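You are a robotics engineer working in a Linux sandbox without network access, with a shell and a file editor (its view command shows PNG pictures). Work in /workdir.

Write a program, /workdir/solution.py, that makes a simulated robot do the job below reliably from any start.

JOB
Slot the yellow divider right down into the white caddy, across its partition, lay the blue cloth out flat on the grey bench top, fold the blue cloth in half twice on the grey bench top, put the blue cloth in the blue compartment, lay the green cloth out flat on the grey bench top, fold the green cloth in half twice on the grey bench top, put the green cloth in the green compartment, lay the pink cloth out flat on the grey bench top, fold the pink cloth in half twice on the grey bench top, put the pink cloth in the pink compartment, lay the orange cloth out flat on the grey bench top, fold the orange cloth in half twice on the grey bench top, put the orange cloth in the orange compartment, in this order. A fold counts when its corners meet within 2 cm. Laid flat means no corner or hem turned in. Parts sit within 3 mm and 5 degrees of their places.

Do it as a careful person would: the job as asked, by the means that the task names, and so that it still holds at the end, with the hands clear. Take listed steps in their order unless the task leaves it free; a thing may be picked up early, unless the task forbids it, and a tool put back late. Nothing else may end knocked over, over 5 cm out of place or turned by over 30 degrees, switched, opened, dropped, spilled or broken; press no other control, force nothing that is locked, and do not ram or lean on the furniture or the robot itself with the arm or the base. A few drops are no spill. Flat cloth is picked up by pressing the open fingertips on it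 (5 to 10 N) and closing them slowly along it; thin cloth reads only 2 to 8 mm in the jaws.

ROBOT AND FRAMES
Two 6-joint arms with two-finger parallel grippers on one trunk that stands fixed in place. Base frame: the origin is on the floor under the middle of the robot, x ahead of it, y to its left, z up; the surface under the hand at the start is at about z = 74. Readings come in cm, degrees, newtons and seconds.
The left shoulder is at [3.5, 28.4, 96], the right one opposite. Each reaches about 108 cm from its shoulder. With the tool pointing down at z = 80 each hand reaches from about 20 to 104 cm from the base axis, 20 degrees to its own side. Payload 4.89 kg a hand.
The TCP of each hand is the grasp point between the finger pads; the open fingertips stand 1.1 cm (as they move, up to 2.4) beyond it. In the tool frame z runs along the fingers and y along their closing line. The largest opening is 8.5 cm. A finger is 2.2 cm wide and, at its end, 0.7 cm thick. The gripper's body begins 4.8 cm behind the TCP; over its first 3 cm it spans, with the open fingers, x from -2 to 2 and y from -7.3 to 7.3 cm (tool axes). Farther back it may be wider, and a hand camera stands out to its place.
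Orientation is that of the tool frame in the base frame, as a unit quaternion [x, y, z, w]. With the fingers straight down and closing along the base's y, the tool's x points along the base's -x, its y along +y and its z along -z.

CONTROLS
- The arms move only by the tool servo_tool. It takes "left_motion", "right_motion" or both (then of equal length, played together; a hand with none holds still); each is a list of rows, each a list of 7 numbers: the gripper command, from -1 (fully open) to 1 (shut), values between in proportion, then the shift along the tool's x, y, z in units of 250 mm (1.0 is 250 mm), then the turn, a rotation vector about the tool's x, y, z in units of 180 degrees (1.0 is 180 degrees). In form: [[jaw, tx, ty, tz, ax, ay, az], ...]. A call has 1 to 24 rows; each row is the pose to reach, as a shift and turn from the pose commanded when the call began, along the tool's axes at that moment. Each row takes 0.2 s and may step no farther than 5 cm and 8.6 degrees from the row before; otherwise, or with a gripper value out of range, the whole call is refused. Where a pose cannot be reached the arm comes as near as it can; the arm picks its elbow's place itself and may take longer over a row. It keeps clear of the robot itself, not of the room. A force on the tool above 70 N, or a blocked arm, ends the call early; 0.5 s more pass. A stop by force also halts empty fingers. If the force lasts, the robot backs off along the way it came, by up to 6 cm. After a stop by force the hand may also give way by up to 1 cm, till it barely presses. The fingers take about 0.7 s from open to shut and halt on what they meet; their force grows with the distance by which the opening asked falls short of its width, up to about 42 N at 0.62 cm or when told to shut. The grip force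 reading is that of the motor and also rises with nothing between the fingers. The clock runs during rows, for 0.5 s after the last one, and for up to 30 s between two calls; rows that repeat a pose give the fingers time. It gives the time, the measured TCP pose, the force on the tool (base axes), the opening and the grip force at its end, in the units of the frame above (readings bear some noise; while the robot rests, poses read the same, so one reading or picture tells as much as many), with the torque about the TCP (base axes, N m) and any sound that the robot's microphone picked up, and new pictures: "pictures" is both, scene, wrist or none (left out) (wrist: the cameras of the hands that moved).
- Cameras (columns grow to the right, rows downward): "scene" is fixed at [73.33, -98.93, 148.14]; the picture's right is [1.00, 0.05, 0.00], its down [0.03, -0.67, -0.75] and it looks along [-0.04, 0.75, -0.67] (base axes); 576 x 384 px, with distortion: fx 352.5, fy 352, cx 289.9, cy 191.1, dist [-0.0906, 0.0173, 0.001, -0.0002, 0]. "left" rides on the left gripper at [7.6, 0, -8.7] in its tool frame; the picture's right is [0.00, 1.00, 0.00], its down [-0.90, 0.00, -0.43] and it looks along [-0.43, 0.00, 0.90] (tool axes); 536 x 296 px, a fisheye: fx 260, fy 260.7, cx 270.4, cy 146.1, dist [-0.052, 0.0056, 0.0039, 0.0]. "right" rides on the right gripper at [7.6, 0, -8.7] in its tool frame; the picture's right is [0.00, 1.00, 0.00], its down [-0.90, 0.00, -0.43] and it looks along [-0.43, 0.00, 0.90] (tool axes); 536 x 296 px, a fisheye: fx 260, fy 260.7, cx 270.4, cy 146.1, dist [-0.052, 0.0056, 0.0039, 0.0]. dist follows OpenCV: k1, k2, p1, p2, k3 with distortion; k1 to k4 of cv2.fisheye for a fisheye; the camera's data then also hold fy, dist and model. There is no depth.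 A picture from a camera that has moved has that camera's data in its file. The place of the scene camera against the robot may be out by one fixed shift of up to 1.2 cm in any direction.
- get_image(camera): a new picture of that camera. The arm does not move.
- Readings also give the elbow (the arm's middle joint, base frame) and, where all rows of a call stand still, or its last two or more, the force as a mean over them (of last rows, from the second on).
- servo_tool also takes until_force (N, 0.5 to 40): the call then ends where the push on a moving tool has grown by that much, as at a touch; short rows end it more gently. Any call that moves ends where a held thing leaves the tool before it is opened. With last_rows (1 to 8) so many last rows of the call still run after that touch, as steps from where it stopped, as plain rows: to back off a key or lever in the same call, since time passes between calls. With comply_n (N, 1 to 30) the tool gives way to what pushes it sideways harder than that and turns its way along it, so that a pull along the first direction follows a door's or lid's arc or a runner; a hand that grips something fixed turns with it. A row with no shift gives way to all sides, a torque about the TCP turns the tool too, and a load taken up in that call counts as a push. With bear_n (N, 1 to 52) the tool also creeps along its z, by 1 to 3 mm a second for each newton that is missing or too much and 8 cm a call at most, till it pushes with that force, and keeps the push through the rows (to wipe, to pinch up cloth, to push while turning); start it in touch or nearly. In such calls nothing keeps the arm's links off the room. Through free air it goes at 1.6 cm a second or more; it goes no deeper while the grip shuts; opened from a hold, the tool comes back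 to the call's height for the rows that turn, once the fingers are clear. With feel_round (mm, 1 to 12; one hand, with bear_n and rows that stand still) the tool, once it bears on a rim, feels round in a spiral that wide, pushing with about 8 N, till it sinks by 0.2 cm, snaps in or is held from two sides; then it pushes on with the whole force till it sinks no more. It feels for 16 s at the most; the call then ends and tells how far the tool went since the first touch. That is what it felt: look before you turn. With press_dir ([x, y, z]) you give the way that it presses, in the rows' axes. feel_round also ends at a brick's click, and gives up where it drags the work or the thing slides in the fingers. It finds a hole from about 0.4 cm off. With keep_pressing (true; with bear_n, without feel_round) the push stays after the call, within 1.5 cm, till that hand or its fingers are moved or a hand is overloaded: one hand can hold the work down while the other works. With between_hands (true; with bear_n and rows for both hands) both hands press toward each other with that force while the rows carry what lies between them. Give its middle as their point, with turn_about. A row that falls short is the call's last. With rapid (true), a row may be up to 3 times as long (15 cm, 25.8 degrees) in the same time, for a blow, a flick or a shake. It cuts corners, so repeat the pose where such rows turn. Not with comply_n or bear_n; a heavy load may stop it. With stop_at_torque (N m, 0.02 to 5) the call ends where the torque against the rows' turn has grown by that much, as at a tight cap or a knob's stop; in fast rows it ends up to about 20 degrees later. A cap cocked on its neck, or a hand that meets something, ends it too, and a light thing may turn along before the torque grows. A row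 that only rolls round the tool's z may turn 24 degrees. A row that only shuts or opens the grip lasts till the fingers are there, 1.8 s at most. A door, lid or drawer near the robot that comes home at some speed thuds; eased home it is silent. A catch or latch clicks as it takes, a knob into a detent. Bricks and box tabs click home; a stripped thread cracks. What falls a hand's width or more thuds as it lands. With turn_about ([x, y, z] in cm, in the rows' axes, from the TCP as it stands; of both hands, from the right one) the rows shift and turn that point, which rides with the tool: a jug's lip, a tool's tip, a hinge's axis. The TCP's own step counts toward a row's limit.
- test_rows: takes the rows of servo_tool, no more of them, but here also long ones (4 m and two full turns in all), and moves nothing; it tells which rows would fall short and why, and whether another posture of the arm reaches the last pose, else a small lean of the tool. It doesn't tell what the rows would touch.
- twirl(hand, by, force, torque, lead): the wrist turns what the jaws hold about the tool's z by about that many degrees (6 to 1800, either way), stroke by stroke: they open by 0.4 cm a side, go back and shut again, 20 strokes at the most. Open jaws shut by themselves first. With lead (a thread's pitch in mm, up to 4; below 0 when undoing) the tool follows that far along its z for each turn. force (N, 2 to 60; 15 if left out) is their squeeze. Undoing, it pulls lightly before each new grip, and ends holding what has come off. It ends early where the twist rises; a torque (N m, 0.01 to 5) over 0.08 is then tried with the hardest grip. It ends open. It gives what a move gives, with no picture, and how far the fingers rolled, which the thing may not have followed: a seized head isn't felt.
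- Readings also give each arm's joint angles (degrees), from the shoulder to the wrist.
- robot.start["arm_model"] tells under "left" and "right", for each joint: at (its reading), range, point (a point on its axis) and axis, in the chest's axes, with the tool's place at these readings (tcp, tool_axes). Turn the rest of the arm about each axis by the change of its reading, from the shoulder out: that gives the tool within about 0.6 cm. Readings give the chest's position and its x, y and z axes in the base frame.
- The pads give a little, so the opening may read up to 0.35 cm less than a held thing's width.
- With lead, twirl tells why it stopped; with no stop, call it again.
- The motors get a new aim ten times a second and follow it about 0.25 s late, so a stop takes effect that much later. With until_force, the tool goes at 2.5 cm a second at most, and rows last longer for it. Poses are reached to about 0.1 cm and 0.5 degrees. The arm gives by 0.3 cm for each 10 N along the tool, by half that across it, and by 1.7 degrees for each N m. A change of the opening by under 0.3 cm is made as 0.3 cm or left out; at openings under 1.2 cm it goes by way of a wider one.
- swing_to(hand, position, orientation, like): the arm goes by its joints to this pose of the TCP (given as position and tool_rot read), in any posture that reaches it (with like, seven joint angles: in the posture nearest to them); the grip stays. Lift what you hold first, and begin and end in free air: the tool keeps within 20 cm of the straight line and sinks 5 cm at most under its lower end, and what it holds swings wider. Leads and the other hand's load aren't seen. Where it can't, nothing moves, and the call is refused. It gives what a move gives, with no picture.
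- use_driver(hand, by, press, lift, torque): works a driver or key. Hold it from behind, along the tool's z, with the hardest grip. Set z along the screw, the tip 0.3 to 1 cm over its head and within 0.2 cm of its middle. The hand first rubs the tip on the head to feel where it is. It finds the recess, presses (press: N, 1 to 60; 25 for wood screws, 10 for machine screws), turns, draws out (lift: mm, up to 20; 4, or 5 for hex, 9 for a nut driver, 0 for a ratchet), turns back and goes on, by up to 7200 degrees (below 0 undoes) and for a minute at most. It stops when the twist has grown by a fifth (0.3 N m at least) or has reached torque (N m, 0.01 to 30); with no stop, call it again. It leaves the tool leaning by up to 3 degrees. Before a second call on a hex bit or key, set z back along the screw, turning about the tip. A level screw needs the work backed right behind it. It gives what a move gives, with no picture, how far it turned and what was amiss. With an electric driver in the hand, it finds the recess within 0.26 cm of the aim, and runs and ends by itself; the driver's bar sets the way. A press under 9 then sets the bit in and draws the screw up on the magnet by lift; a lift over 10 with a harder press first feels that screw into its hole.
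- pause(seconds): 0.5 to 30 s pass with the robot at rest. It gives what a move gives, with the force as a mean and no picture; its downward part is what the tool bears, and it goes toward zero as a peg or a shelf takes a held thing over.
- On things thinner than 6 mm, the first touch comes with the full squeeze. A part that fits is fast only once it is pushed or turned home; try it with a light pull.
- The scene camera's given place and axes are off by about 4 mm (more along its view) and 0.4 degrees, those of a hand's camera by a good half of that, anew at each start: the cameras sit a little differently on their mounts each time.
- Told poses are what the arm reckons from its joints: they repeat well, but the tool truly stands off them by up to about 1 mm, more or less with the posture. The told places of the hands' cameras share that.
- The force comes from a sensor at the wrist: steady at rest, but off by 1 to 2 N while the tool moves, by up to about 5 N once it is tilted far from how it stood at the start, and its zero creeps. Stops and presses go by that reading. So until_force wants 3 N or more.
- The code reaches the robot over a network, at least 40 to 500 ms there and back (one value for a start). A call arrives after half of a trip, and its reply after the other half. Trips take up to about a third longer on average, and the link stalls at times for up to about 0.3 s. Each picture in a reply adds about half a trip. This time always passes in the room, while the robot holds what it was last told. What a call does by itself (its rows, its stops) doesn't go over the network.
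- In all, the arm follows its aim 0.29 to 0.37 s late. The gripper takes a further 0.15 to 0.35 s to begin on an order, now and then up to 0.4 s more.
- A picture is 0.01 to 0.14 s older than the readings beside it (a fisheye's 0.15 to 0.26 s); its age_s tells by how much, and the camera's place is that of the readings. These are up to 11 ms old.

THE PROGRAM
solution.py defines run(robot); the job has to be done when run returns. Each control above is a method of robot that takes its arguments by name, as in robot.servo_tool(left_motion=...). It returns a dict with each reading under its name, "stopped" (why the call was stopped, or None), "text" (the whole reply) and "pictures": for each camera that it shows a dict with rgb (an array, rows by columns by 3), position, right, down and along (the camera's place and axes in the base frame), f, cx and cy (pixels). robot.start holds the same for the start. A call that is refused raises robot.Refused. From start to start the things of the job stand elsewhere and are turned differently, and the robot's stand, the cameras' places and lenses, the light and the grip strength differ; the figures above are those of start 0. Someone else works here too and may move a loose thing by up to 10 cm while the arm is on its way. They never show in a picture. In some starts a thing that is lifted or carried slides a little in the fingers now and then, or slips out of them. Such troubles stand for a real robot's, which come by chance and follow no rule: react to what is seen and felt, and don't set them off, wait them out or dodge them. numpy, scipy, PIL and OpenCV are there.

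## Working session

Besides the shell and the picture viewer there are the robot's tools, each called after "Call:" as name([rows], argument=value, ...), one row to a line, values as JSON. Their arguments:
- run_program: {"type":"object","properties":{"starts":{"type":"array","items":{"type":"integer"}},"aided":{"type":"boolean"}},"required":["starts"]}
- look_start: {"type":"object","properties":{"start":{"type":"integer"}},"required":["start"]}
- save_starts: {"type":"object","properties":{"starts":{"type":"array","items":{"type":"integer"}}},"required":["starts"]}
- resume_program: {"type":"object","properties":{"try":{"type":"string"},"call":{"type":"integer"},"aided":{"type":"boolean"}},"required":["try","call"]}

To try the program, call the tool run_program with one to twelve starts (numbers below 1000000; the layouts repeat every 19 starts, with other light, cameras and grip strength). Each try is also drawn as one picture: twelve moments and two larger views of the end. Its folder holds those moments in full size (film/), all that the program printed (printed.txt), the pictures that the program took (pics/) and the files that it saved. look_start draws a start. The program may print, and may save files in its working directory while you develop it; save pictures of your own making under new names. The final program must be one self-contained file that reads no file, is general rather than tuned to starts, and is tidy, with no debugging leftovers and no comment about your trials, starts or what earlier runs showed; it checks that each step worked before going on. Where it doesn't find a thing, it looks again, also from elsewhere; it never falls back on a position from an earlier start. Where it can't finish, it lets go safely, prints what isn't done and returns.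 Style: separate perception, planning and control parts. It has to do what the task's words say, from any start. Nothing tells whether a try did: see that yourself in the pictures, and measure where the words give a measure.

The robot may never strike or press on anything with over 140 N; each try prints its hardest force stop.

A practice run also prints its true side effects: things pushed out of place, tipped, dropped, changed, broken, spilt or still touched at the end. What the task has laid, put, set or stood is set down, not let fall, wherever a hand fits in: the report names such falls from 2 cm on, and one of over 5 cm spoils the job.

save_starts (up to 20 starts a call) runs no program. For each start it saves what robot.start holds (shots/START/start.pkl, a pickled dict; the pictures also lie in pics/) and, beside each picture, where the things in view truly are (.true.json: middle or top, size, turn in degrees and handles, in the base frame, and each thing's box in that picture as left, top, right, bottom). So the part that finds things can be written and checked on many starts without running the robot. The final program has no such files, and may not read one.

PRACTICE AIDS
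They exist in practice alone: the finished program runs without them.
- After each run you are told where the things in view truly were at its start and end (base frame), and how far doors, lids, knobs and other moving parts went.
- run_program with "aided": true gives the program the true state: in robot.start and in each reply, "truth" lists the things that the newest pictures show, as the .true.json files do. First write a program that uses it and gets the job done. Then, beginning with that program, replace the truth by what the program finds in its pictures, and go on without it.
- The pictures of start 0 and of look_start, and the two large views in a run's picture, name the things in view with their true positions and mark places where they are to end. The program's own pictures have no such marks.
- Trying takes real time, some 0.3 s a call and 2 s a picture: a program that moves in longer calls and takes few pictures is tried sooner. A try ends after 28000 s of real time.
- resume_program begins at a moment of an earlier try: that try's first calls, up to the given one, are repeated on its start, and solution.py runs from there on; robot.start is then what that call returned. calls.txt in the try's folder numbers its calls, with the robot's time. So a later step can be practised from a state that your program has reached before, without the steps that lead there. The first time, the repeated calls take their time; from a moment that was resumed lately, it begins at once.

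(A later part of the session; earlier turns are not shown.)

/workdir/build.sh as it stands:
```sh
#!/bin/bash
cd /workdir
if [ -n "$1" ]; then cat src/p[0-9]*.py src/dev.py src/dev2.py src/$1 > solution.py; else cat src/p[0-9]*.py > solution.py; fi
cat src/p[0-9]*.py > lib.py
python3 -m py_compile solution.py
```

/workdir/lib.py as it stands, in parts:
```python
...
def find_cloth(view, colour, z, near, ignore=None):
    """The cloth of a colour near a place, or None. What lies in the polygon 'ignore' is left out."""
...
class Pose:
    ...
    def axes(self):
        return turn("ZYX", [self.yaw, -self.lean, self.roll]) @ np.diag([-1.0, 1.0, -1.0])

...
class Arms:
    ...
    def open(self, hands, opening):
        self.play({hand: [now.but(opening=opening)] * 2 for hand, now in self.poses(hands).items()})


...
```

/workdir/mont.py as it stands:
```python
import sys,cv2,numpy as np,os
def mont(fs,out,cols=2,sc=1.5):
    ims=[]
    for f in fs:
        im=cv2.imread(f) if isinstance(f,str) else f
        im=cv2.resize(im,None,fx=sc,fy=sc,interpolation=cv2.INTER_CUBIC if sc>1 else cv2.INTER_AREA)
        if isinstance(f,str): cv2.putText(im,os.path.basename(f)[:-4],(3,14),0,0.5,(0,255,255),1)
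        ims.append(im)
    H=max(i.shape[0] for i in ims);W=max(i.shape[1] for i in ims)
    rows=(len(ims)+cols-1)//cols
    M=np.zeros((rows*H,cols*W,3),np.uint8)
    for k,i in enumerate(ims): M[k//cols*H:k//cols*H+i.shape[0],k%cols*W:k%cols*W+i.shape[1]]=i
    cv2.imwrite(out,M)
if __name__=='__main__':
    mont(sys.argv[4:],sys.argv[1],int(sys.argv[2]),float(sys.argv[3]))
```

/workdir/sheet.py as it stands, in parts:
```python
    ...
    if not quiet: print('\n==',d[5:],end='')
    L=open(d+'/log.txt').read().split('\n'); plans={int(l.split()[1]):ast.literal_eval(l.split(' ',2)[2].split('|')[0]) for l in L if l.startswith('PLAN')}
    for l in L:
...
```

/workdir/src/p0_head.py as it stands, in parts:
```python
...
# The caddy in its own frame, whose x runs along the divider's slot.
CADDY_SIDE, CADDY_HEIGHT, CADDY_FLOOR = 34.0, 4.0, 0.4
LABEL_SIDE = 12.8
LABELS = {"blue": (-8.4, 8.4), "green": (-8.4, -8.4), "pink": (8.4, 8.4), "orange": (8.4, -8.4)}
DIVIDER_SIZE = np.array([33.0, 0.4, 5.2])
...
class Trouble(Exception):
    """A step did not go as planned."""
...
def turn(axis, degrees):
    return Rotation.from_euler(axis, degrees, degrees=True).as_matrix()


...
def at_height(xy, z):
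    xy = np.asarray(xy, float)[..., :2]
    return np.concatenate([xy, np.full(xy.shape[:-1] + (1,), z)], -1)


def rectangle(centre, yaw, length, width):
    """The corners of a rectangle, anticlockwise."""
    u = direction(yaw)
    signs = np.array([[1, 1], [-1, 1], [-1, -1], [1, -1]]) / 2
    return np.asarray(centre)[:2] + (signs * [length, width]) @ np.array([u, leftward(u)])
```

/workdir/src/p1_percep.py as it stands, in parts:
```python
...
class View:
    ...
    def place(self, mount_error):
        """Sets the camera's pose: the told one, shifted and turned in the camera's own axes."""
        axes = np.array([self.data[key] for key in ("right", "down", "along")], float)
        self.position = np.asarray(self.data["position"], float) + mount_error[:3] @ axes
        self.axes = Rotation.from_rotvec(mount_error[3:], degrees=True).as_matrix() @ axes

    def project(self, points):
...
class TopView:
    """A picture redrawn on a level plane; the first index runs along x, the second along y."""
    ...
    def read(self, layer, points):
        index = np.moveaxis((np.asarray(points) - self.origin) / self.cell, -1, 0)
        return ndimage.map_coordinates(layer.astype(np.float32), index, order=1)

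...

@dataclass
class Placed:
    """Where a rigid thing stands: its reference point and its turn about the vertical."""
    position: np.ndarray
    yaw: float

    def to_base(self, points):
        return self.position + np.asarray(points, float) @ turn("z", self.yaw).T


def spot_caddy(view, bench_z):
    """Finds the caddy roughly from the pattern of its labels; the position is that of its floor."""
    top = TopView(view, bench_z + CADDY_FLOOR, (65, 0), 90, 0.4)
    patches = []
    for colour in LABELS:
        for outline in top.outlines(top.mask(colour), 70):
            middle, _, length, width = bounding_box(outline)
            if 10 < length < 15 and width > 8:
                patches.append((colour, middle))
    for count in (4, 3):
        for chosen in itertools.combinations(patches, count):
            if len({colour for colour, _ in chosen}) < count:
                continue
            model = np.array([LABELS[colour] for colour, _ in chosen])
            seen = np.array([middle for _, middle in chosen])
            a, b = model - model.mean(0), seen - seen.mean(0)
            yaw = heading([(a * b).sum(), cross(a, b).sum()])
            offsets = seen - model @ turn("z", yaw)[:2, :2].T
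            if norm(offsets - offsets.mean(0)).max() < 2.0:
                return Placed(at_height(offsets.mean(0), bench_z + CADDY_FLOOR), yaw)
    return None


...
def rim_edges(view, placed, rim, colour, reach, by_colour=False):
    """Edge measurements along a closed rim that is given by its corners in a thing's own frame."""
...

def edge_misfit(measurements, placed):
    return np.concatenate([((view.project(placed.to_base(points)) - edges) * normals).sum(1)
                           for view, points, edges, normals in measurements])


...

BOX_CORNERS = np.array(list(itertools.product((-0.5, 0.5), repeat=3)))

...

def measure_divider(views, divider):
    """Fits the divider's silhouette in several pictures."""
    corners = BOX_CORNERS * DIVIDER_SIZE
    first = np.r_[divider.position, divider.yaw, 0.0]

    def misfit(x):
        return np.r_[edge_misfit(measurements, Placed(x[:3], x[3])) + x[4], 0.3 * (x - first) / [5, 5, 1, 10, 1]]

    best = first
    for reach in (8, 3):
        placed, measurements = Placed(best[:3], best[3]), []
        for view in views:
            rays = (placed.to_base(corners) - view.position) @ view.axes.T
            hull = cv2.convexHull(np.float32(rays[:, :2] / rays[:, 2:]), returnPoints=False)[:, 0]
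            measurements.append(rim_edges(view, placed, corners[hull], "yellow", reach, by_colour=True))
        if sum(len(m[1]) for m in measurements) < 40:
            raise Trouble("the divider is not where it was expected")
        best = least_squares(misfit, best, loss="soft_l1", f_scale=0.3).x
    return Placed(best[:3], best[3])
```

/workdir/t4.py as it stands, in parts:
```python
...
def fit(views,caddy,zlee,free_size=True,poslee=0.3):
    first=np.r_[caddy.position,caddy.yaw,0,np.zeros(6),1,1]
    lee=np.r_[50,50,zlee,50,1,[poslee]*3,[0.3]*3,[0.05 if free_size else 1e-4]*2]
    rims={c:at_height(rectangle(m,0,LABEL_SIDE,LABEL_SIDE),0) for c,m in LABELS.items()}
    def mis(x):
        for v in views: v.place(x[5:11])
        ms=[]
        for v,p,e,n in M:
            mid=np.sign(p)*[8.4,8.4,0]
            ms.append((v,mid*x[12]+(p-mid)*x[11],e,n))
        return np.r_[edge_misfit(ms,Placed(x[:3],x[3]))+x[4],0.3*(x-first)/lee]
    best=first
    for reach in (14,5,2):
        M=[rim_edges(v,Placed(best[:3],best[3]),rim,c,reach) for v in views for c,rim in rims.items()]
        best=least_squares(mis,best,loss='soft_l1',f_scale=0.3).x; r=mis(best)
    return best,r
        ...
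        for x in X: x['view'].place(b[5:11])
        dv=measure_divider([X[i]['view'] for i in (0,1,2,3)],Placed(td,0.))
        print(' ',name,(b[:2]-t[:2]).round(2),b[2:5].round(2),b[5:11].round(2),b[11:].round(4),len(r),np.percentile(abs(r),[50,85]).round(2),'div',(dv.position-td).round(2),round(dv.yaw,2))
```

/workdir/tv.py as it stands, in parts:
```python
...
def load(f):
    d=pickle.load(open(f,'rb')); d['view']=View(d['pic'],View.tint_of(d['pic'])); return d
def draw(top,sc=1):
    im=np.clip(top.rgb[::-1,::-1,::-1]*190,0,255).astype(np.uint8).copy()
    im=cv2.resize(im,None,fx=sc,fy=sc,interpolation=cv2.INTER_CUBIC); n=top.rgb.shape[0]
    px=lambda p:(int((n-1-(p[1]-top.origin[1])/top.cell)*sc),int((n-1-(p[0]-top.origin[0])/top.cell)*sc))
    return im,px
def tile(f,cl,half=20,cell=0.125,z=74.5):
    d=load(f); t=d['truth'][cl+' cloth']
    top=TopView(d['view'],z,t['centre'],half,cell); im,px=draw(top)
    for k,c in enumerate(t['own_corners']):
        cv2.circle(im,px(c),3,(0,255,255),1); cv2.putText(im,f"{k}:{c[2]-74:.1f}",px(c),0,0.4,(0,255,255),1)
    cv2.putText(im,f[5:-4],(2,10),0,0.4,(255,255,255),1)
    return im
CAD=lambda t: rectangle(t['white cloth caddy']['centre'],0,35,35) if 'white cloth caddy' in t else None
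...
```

```bash
cd /workdir && python3 - <<'EOF'
s=open('t4.py').read()
s=s.replace("return np.r_[edge_misfit(ms,Placed(x[:3],x[3]))+x[4],","return np.r_[0.5*np.arcsinh((edge_misfit(ms,Placed(x[:3],x[3]))+x[4])/0.5),").replace(",loss='soft_l1',f_scale=0.3","")
s=s.replace("        dv=measure_divider([X[i]['view'] for i in (0,1,2,3)],Placed(td,0.))","        try: dv=measure_divider([X[i]['view'] for i in (0,1,2,3)],Placed(td,0.))\n        except Trouble: dv=Placed(td+9,0.)")
open('t4.py','w').write(s)
EOF
python3 t4.py
```

```text
runs/006_start13 [69.0, -37.0, 76.0]
  4 free [0.14 0.12] [74.31  0.4  -0.25] [-0.06  0.19  0.03  0.08 -0.41  0.29] [1.0117 0.9961] 1269 [0.11 0.24] div [ 0.15  0.18 -0.1 ] 0.37
  4 fixz [0.15 0.11] [74.4   0.44  0.53] [-0.06  0.21 -0.19  0.1  -0.42  0.32] [1.0002 0.9996] 1271 [0.17 0.35] div [0.14 0.18 0.11] 0.41
  8 free [0.14 0.12] [74.47  0.17 -0.33] [-0.02  0.18 -0.21  0.15 -0.31  0.05] [1.0163 0.9993] 2063 [0.13 0.29] div [0.25 0.18 0.12] 0.17
  8 fixz [0.13 0.11] [74.4   0.12  0.5 ] [-0.03  0.14 -0.19  0.2  -0.33  0.01] [1.0005 0.9995] 2064 [0.2  0.45] div [0.27 0.18 0.1 ] 0.15
runs/006_start17 [54.0, -47.0, 76.0]
  4 free [-0.11  0.05] [73.16  0.21 -0.19] [-0.05 -0.19  0.82  0.41 -0.11  0.37] [1.0103 0.9948] 1153 [0.17 0.38] div [-0.11  0.09 -1.27] 0.2
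  4 fixz [-0.1   0.03] [74.4   0.14  0.54] [-0.06 -0.07 -0.57  0.54 -0.11  0.29] [1.0001 0.9997] 1158 [0.22 0.49] div [-0.05  0.09  0.11] 0.19
  8 free [-0.1   0.01] [74.37  0.12 -0.34] [ 0.01 -0.01 -0.58  0.43  0.    0.25] [1.0185 1.0025] 1978 [0.26 0.58] div [-0.05  0.08  0.13] 0.11
  8 fixz [-0.1   0.02] [74.4   0.12  0.51] [-0.   -0.05 -0.62  0.51 -0.02  0.27] [1.0003 1.0001] 1967 [0.27 0.65] div [-0.04  0.09  0.16] 0.17
runs/006_start18 [69.0, -52.0, 76.0]
  4 free [ 0.13 -0.13] [73.99  0.3  -0.17] [-0.13 -0.21  0.5   0.32  0.14  0.19] [1.0113 0.9978] 1239 [0.17 0.34] div [ 0.05 -0.03 -0.49] 0.22
  4 fixz [ 0.12 -0.13] [74.4   0.24  0.5 ] [-0.14 -0.18  0.01  0.37  0.14  0.13] [1.0001 0.9997] 1235 [0.19 0.41] div [ 0.08 -0.02  0.  ] 0.19
  8 free [ 0.12 -0.12] [ 7.448e+01  3.000e-02 -1.700e-01] [-0.15 -0.2  -0.03  0.42  0.15 -0.06] [1.0123 0.9997] 2032 [0.2  0.42] div [ 0.15 -0.02  0.04] 0.02
  8 fixz [ 0.11 -0.12] [7.44e+01 3.00e-02 4.10e-01] [-0.16 -0.26  0.02  0.48  0.13 -0.08] [1.0003 0.9998] 2006 [0.22 0.49] div [ 0.16 -0.02 -0.02] 0.05
runs/006_start3 [49.0, -42.0, 76.0]
  4 free [-0.1  -0.02] [ 7.419e+01  4.000e-02 -2.000e-01] [ 0.07  0.11 -0.16  0.01 -0.39  0.09] [1.0115 0.996 ] 1261 [0.15 0.29] div [-0.02  0.07 -0.26] -0.07
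  4 fixz [-0.1  -0.04] [7.44e+01 6.00e-02 5.50e-01] [ 0.07  0.16 -0.5   0.   -0.38  0.11] [1.0002 0.9996] 1262 [0.17 0.41] div [-0.02  0.07  0.08] -0.03
  8 free [-0.11 -0.02] [ 7.446e+01 -4.000e-02 -2.100e-01] [ 0.07  0.14 -0.5   0.03 -0.37  0.02] [1.0143 0.999 ] 2065 [0.16 0.35] div [0.01 0.07 0.08] -0.1
  8 fixz [-0.11 -0.02] [ 7.44e+01 -7.00e-02  5.00e-01] [ 0.07  0.1  -0.49  0.08 -0.37 -0.01] [1.0004 0.9995] 2065 [0.21 0.45] div [0.02 0.07 0.05] -0.09
runs/006_start4 [54.0, -42.0, 76.0]
  4 free [ 0.   -0.16] [74.96 -0.12 -0.29] [-0.03  0.03 -0.2  -0.16 -0.44 -0.24] [1.0129 0.9959] 1279 [0.15 0.31] div [ 0.14 -0.16  0.59] -0.18
  4 fixz [ 0.   -0.17] [74.4  -0.15  0.55] [-0.04 -0.03  0.21 -0.14 -0.44 -0.27] [1.0002 0.9996] 1280 [0.21 0.43] div [ 0.15 -0.16  0.18] -0.2
  8 free [ 0.01 -0.16] [ 7.449e+01  1.000e-02 -3.500e-01] [-0.02 -0.05  0.16 -0.11 -0.42 -0.11] [1.017 1.   ] 2081 [0.18 0.42] div [ 0.1  -0.16  0.22] -0.02
  8 fixz [ 0.01 -0.16] [ 7.44e+01 -1.00e-02  4.40e-01] [-0.03 -0.13  0.22 -0.   -0.44 -0.13] [1.0003 0.9999] 2050 [0.25 0.5 ] div [ 0.12 -0.16  0.16] 0.02
runs/006_start6 [64.0, -32.0, 76.0]
  4 free [ 0.08 -0.07] [74.82  0.33 -0.13] [ 0.1   0.17  0.17 -0.2   0.07  0.71] [1.0108 0.9962] 1290 [0.11 0.24] div [0.06 0.04 0.33] 0.25
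  4 fixz [ 0.09 -0.08] [74.4   0.42  0.58] [ 0.1   0.11  0.47 -0.16  0.07  0.8 ] [1.0002 0.9996] 1291 [0.17 0.35] div [0.03 0.05 0.02] 0.35
  8 free [ 0.07 -0.08] [ 7.448e+01  3.000e-02 -2.500e-01] [ 0.09  0.08  0.43 -0.11  0.11  0.41] [1.016  0.9996] 2077 [0.14 0.29] div [0.19 0.04 0.06] -0.0
  8 fixz [ 0.07 -0.07] [ 7.44e+01 -1.00e-02  5.20e-01] [ 0.08  0.02  0.47 -0.03  0.09  0.37] [1.0005 0.9996] 2063 [0.2  0.47] div [0.21 0.04 0.02] -0.01
```

```bash
cd /workdir && python3 - <<'EOF'
import re
s=open('src/p0_head.py').read()
s=s.replace("LABEL_SIDE = 12.8","LABEL_SIDE = 13.0").replace("34.0, 4.0, 0.4","34.0, 4.0, 0.45")
open('src/p0_head.py','w').write(s)
s=open('src/p1_percep.py').read()
a=s.index('@dataclass\nclass Placed'); b=s.index('def spot_caddy')
s=s[:a]+'''@dataclass
class Placed:
    """Where a rigid thing is: its reference point, its turn about the vertical and how far its x axis dips."""
    position: np.ndarray
    yaw: float
    dip: float = 0.0

    def to_base(self, points):
        return self.position + np.asarray(points, float) @ turn("ZY", [self.yaw, self.dip]).T

    def to_own(self, points):
        return (np.asarray(points, float) - self.position) @ turn("ZY", [self.yaw, self.dip])


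'''+s[b:]
a=s.index('def edge_misfit'); b=s.index('BOX_CORNERS =')
s=s[:a]+'''def fit_edges(measure, placed, leeway, reaches, least, calibrated=()):
    """Fits a thing's pose to edges that are measured ever closer to where they are expected.

    'leeway' tells how far each of the pose's numbers may be out. The error of the camera's mount is fitted too
    for the views in 'calibrated'. Gives the pose and that error.
    """
    first = np.r_[placed.position, placed.yaw, placed.dip, 0.0, np.zeros(6 if calibrated else 0)]
    leeway = np.r_[leeway, 1.0, [0.3] * (len(first) - 6)]

    def misfit(x):
        for view in calibrated:
            view.place(x[6:])
        pixels = np.concatenate([((view.project(Placed(x[:3], *x[3:5]).to_base(points)) - edges) * normals).sum(1)
                                 for view, points, edges, normals in measurements]) + x[5]
        return np.r_[np.arcsinh(2 * pixels) / 2, 0.3 * (x - first) / leeway]

    best = first
    for reach in reaches:
        measurements = measure(Placed(best[:3], *best[3:5]), reach)
        if sum(len(measurement[1]) for measurement in measurements) < least:
            raise Trouble("a thing is not where it was expected")
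        best = least_squares(misfit, best).x
    if np.percentile(abs(misfit(best)), 85) > 0.9:
        raise Trouble("the pictures of a thing disagree")
    return Placed(best[:3], *best[3:5]), best[6:]


def measure_caddy(views, caddy, calibrate=False):
    """Fits the labels' edges. Gives the caddy's pose and, if asked, the camera's error on its mount."""
    def measure(placed, reach):
        return [rim_edges(view, placed, at_height(rectangle(middle, 0, LABEL_SIDE, LABEL_SIDE), 0), colour, reach)
                for view in views for colour, middle in LABELS.items()]

    return fit_edges(measure, caddy, [50, 50, 5 if calibrate else 0.001, 50, 0.001], (14, 5, 2), 40 * len(views),
                     views if calibrate else ())


'''+s[b:]
a=s.index('def measure_divider')
s=s[:a]+'''def measure_divider(views, divider, leeway=(5, 5, 1, 10, 0.001), reaches=(8, 3)):
    """Fits the divider's silhouette."""
    corners = BOX_CORNERS * DIVIDER_SIZE

    def measure(placed, reach):
        measurements = []
        for view in views:
            rays = (placed.to_base(corners) - view.position) @ view.axes.T
            hull = cv2.convexHull(np.float32(rays[:, :2] / rays[:, 2:]), returnPoints=False)[:, 0]
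            measurements.append(rim_edges(view, placed, corners[hull], "yellow", reach, by_colour=True))
        return measurements

    return fit_edges(measure, divider, leeway, reaches, 30)[0]


'''
open('src/p1_percep.py','w').write(s)
EOF
./build.sh; ls runs/006_start17/film; python3 mont.py v/a.png 2 1.3 $(ls runs/006_start17/film/*.png | sed -n '5,6p')
```

```text
00_0s.png
01_6s.png
02_12s.png
03_20s.png
04_26s.png
05_31s.png
06_37s.png
07_60s.png
08_65s.png
09_71s.png
10_78s.png
11_78s.png
```

View /workdir/v/a.png

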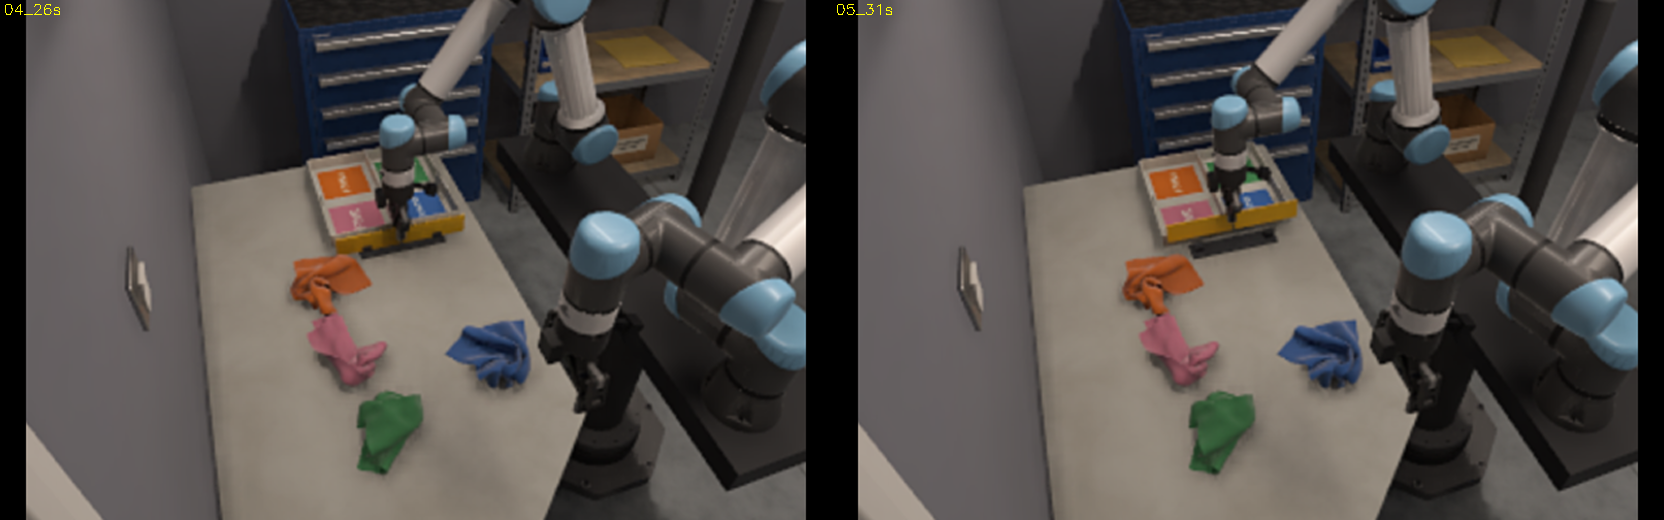

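```bash
cd /workdir && cat > t5.py <<'EOF'
from tv import *
T=[]
for d in sorted(glob.glob('runs/011_*')):
    for l in open(d+'/log.txt'):
        if l.startswith('SEE'):
            _,n,cl,th=l.split()[:4]
            if th!='0.15': continue
            x=load(f'{d}/v{int(n):04d}.pkl'); t=x['truth'].get(cl+' cloth')
            c=find_cloth(x['view'],cl,74.15,t['centre'],CAD(x['truth']))
            if c and c.area>440:
                im,px=draw(TopView(x['view'],74.15,c.middle,17,0.12))
                for k,p in enumerate(t['own_corners']): cv2.circle(im,px(p),3,(0,255,255) if p[2]<74.4 else (0,0,255),1)
                cv2.putText(im,f"{d[14:]}#{n} {t['lies_open']}",(2,11),0,0.45,(0,0,255),1); T.append(im)
mont(T,'v/a.png',6,1)
EOF
python3 t5.py
```

```text
(no output)
```

View /workdir/v/a.png

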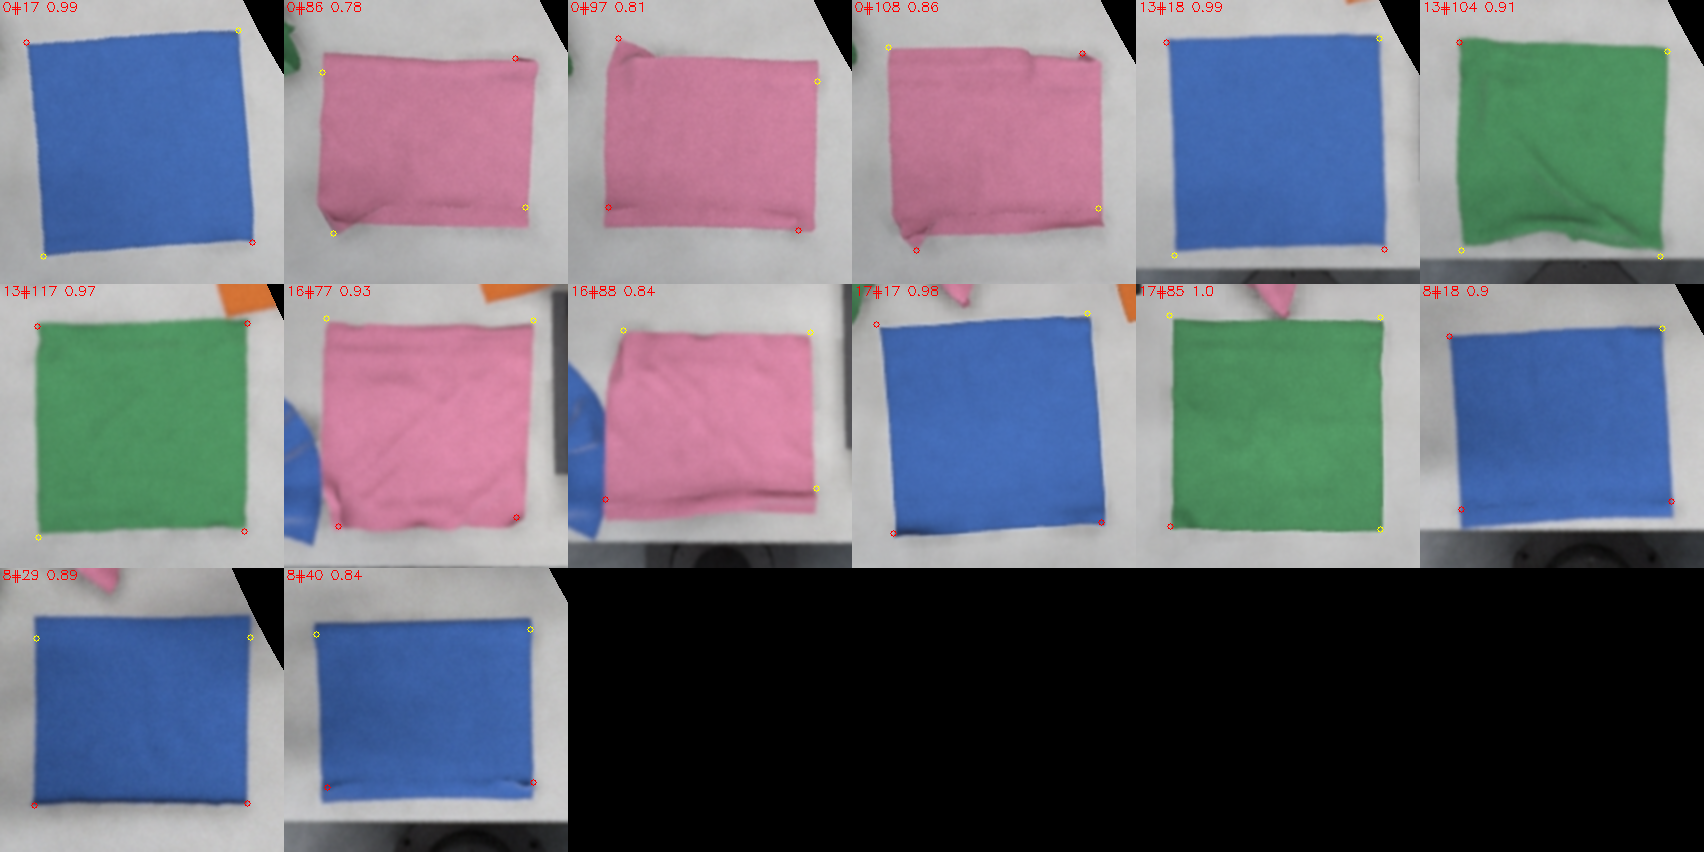

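```bash
cd /workdir && python3 sheet.py 011 9 green,pink q; grep -h "^SEE" runs/011_start8/log.txt | head -5 | cut -c1-200
```

```text
SEE 6 blue 0.15 | [54.9 23.1] 234 [19.1 18.2 14.8 17.1] 5.5 | T [8.1 14.9 20.2 8.7 18.2 16.0] [0.1 0.1 0.3 0.1] 0.36 top5.7
SEE 18 blue 0.15 | [55.3  7.4] 574 [25.3 22.7 25.2 22.8] 0.5 | T [25.5 20.7 25.2 20.7 33.1 32.4] [0.4 0.1 0.8 0.7] 0.9 top0.9
SEE 29 blue 0.15 | [63.4 10.4] 563 [25.2 22.2 25.5 22. ] 0.3 | T [25.5 20.0 25.7 20.0 32.8 32.1] [1.2 1.3 0.1 0.1] 0.89 top1.4
SEE 40 blue 0.15 | [56.2 10.7] 538 [25.  21.3 25.6 21. ] 0.3 | T [25.7 18.4 24.7 18.3 31.5 30.9] [0.1 0.1 1.4 1.8] 0.84 top1.8
SEE 56 pink 0.15 | [85.3 12.2] 156 [21.6 11.5 22.  11.5] 5.4 | T [7.7 16.0 5.7 18.1 21.0 15.2] [0.1 0.1 0.2 1.2] 0.25 top5.3
```

View /workdir/v/a.png

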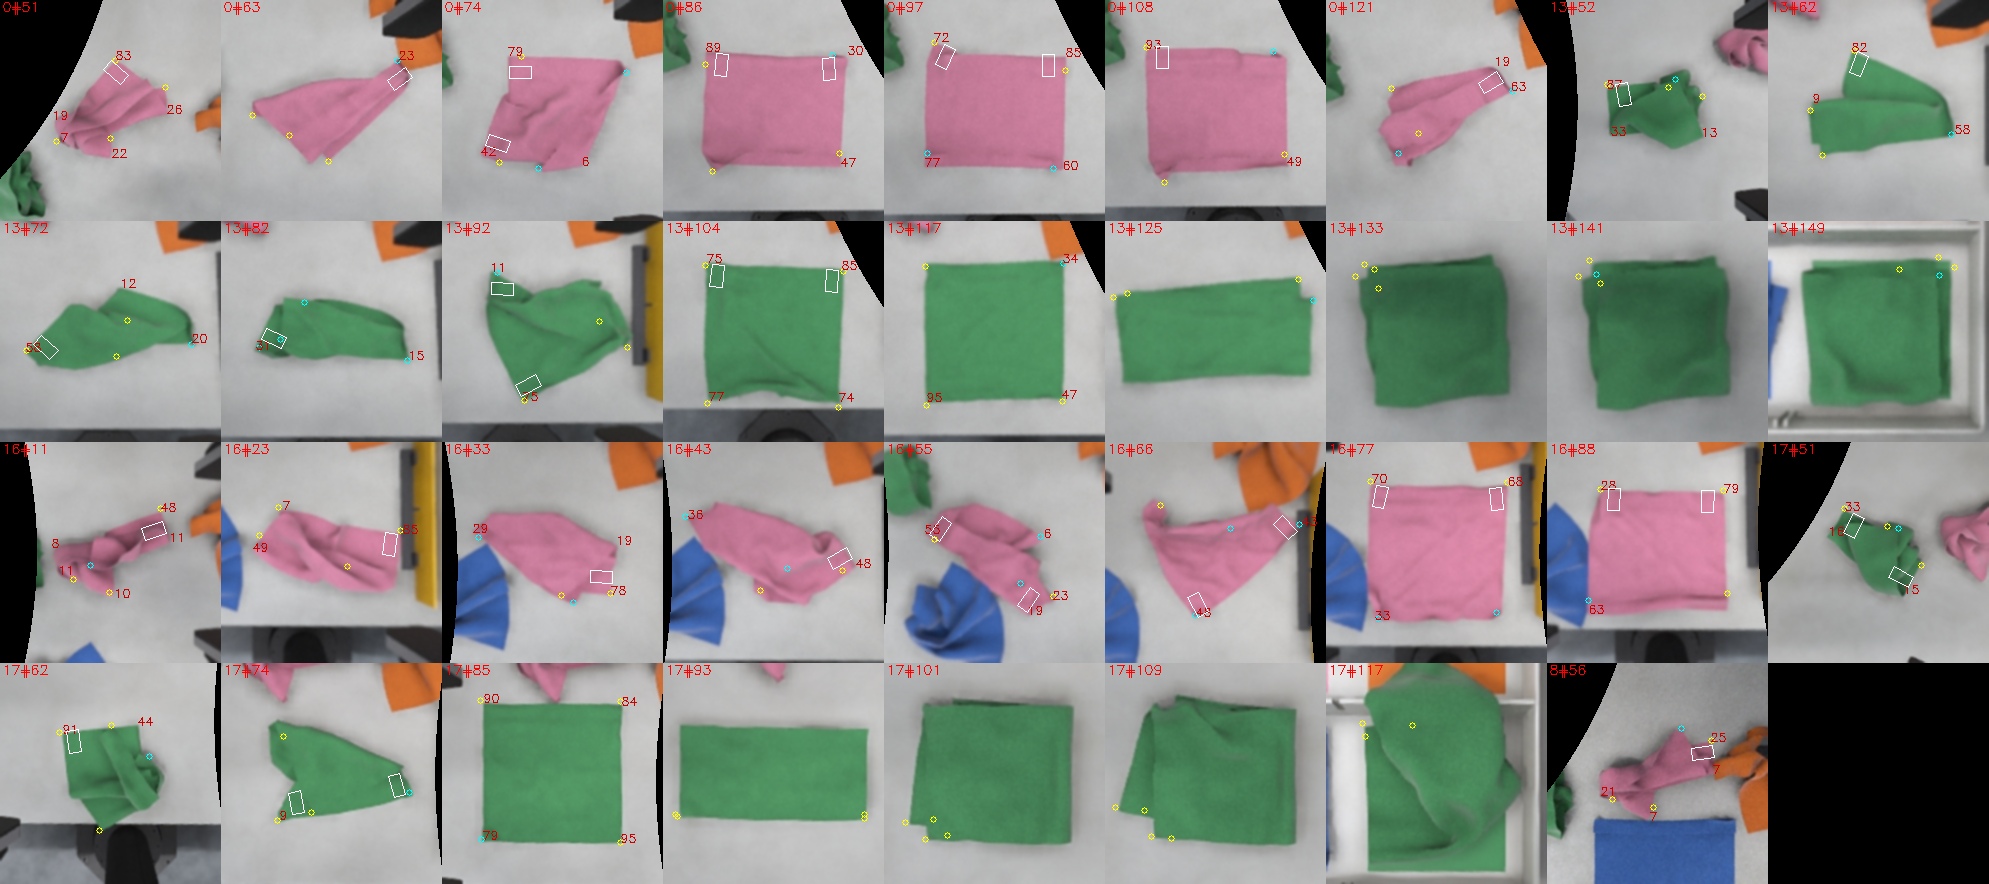

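```bash
cd /workdir && cat src/e8.py | cut -c1-260; grep -n "def lay" -A34 src/ex.py | cut -c1-240
```

```text
def one(arms, reach, W, colour, v, w, press, to, rows, roll, carry):
    NAMES[0] = colour + " cloth"; h = "right"
    first_lay(arms, reach, W, v)
    m, u, f = fold1(arms, reach, W); yaw = heading(f); p = m + 6.0 * f
    go(arms, {"left": reach.rest("left", Z)})
    end = drape(arms, {h: p}, {h: yaw}, u, w, roll, rel=0.5, press=press, to=to, rows=rows)
    print("VAR fold2", w, press, to, rows, roll); survey(arms, reach, W, 28)
    go(arms, {"left": reach.rest("left", Z)})
    goal = np.array(TRUTH[colour + " compartment"]["top"][:2]); F = Z + 0.4
    if carry in "RX":
        if carry == "R":
            g = end.but(opening=2.6); back = g.but(position=g.position - 3 * g.axes[:, 2])
            go(arms, {h: [back.raised(6), back, g]}); squeeze(arms, [h], to, 2); free = 12.8 - w / 2
        else:
            pinch(arms, {h: touching(p + 4.4 * u, Z + 0.5, yaw, 4)}, press, rows, to); free = 8.5
        d = np.array([1.0 if colour == "blue" else -1.0, 0]); y2 = heading(leftward(d))
        def at(s, hh, op=to): return {h: touching(goal + s * d, F + hh, y2, op)}
        chain(arms, [{h: touching(p - 2 * u, Z + 12, yaw, to)}, {h: touching(p - 2 * u, Z + 19, yaw, to)}], step=2.5, pictures="both"); print("PINCH", arms.width(h)); dist()
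        chain(arms, [at(-11, 19), at(-11, free + 1.5), at(free - 8, 4), at(free - 6, 1.2)], step=2.5, pictures="wrist")
        squeeze(arms, [h], 2.2, 1)
    else:
        off = {"P": 3.8, "C": 0.5}[carry]
        pinch(arms, {h: touching(p + off * u, Z + 0.4, heading(-u), 5)}, press, rows + 1, 2 * to)
        def at(hh): return {h: touching(goal + [0, -off], F + hh, 90, 2 * to)}
        chain(arms, [{h: arms.pose(h).raised(12)}], step=2.5, pictures="both"); print("PINCH", arms.width(h)); dist()
        chain(arms, [at(15), at(1.0)], step=2.5, pictures="wrist"); squeeze(arms, [h], 5.5, 6, bear_n=4)
    go(arms, {h: [arms.pose(h).raised(8), viewpoint(goal, Z + 28)]}, hold=1); arms.look(h); print("VAR carry", carry); dist()
def run(robot):
    robot = Spy(robot); arms = Arms(robot); reach = Reach(robot.start); s = which(robot)
    plan = {0: [("E1", 4, 4, 0.35, 5, 35, "R"), ("E3", 5, 7, 0, 3, 50, "P")], 3: [("E3", 5, 7, 0.35, 3, 50, "C"), ("C", 4, 4, 0, 5, 35, "R")],
            2: [("E3", 4, 7, 0, 2, 50, "X"), ("E1", 5, 4, 0.35, 6, 35, "C")], 4: [("C", 5, 4, 0, 6, 35, "P"), ("E3", 4, 7, 0.35, 2, 45, "R")],
            5: [("E1", 5, 7, 0, 6, 45, "R"), ("C", 4, 7, 0.35, 5, 50, "X")], 6: [("E3", 4, 7, 0.35, 5, 50, "P"), ("E1", 6, 7, 0.35, 4, 50, "C")]}[s]
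    W = np.array(TRUTH["grey bench top"]["top"][:2]) + [-10.5, 15.5]
    for colour, args in zip(("blue", "orange"), plan):
        try: one(arms, reach, W, colour, *args)
        except Trouble as t: print("VAR TROUBLE", t); return
31:def lay(arms, W, d, span, v, free):
32-    def both(s, hh, r=0.0, op=0.0, sp=span): return {h: touching((W[0] + d * (s - 13), W[1] + SIDE[h] * sp / 2), Z + hh, -90 * SIDE[h], op, 0, r * d * SIDE[h]) for h in HANDS}
33-    chain(arms, [{h: arms.pose(h).raised(12) for h in HANDS}, both(-3, free + 3, sp=span - 2), both(-3, free + 2)], step=4)
34-    path = [both(3, free - 2.5)]
35-    if v == "E1":
36-        chain(arms, path + [both(free - 0.5, 2.5, -40), both(free, 0.3, -40)], step=3); squeeze(arms, HANDS, 1.5, 1)
37-        chain(arms, [both(free + 4, 1, -40, 1.5), both(free + 4, 4, -20, 1.5), both(free - 3, 4, 0, 1.5), both(free - 3, 0.45, 0, 1.5)], step=3)
38-        chain(arms, [both(free + 6, 0.45, 0, 1.5)], step=1.2)
39-    if v == "E3":
40-        chain(arms, path + [both(free - 0.7, 2.5), both(free, 1.0)], step=3); squeeze(arms, HANDS, 5.0, 3, {h: np.array([-1.5 * d, 0]) for h in HANDS}, pictures="wrist")
41-        chain(arms, [both(free - 1.5, 0.1, 0, 5), both(free + 7.5, 0.1, 0, 5)], step=1.2)
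42-    if v == "C":
43-        chain(arms, path + [both(free + 3, 2.5), both(free + 1.5, 0.6), both(free, 0.25)], step=3, pictures="wrist")
44-        squeeze(arms, HANDS, 6.0, 7, {h: np.array([3.5 * d, 0]) for h in HANDS}, bear_n=4)
45-def first_lay(arms, reach, W, v):
46-    c = corners(); a = 2.6 if v == "C" else 1.9
47-    if NAMES[0] == "blue cloth": spec, d, lean = {"right": (c[2], -5, 72), "left": (c[3], -135, 135)}, -1, 10
48-    else: spec, d, lean = {"right": (c[2], 170, 88), "left": (c[3], -82, 13)}, 1, 0
49-    pinch(arms, {h: touching(p + 2.1 * direction(x) + a * direction(y), Z, x, 3.2, lean) for h, (p, x, y) in spec.items()})
50-    lay(arms, W, -d if v == "C" else d, 20.3, v, S - a - 1.6); print("VAR lay", v); go(arms, {h: arms.pose(h).raised(5) for h in HANDS}, pictures="scene"); dist()
51-
52-def iron(arms, reach, W, mode):
53-    c = corners(); o = np.argsort(c[:, 0]); m = c.mean(0)
54-    for pair in (c[o[:2]], c[o[2:]]):
55-        pair = dict(zip(HANDS, pair[np.argsort(-pair[:, 1])]))
56-        def at(s, hh): return {h: touching(p + s * unit(m - p), Z + hh, wrap(heading(m - p), 180, -90 * SIDE[h]), 0.0) for h, p in pair.items()}
57-        chain(arms, [at(4.5, 5), at(4.5, 0.6), at(4.0, 0.5), at(2.5, 0.5), at(1.0, 0.5), at(0.8, 0.5), at(0.8, -0.15)], hold=mode)
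58-        chain(arms, [at(0.8, 5)])
59-    print("VAR iron", mode); survey(arms, reach, W)
60-def drape(arms, pts, yaws, d, w, roll, lean=0, drag=8, length=12.8, rel=0.6, thick=0.0, **kw):
61-    hands = list(pts)
62-    pinch(arms, {h: touching(pts[h], Z + thick, yaws[h], w, lean) for h in hands}, **kw)
63-    def at(s, hh, r=0.0, op=0.0):
64-        out = {}
65-        for h in hands:
```

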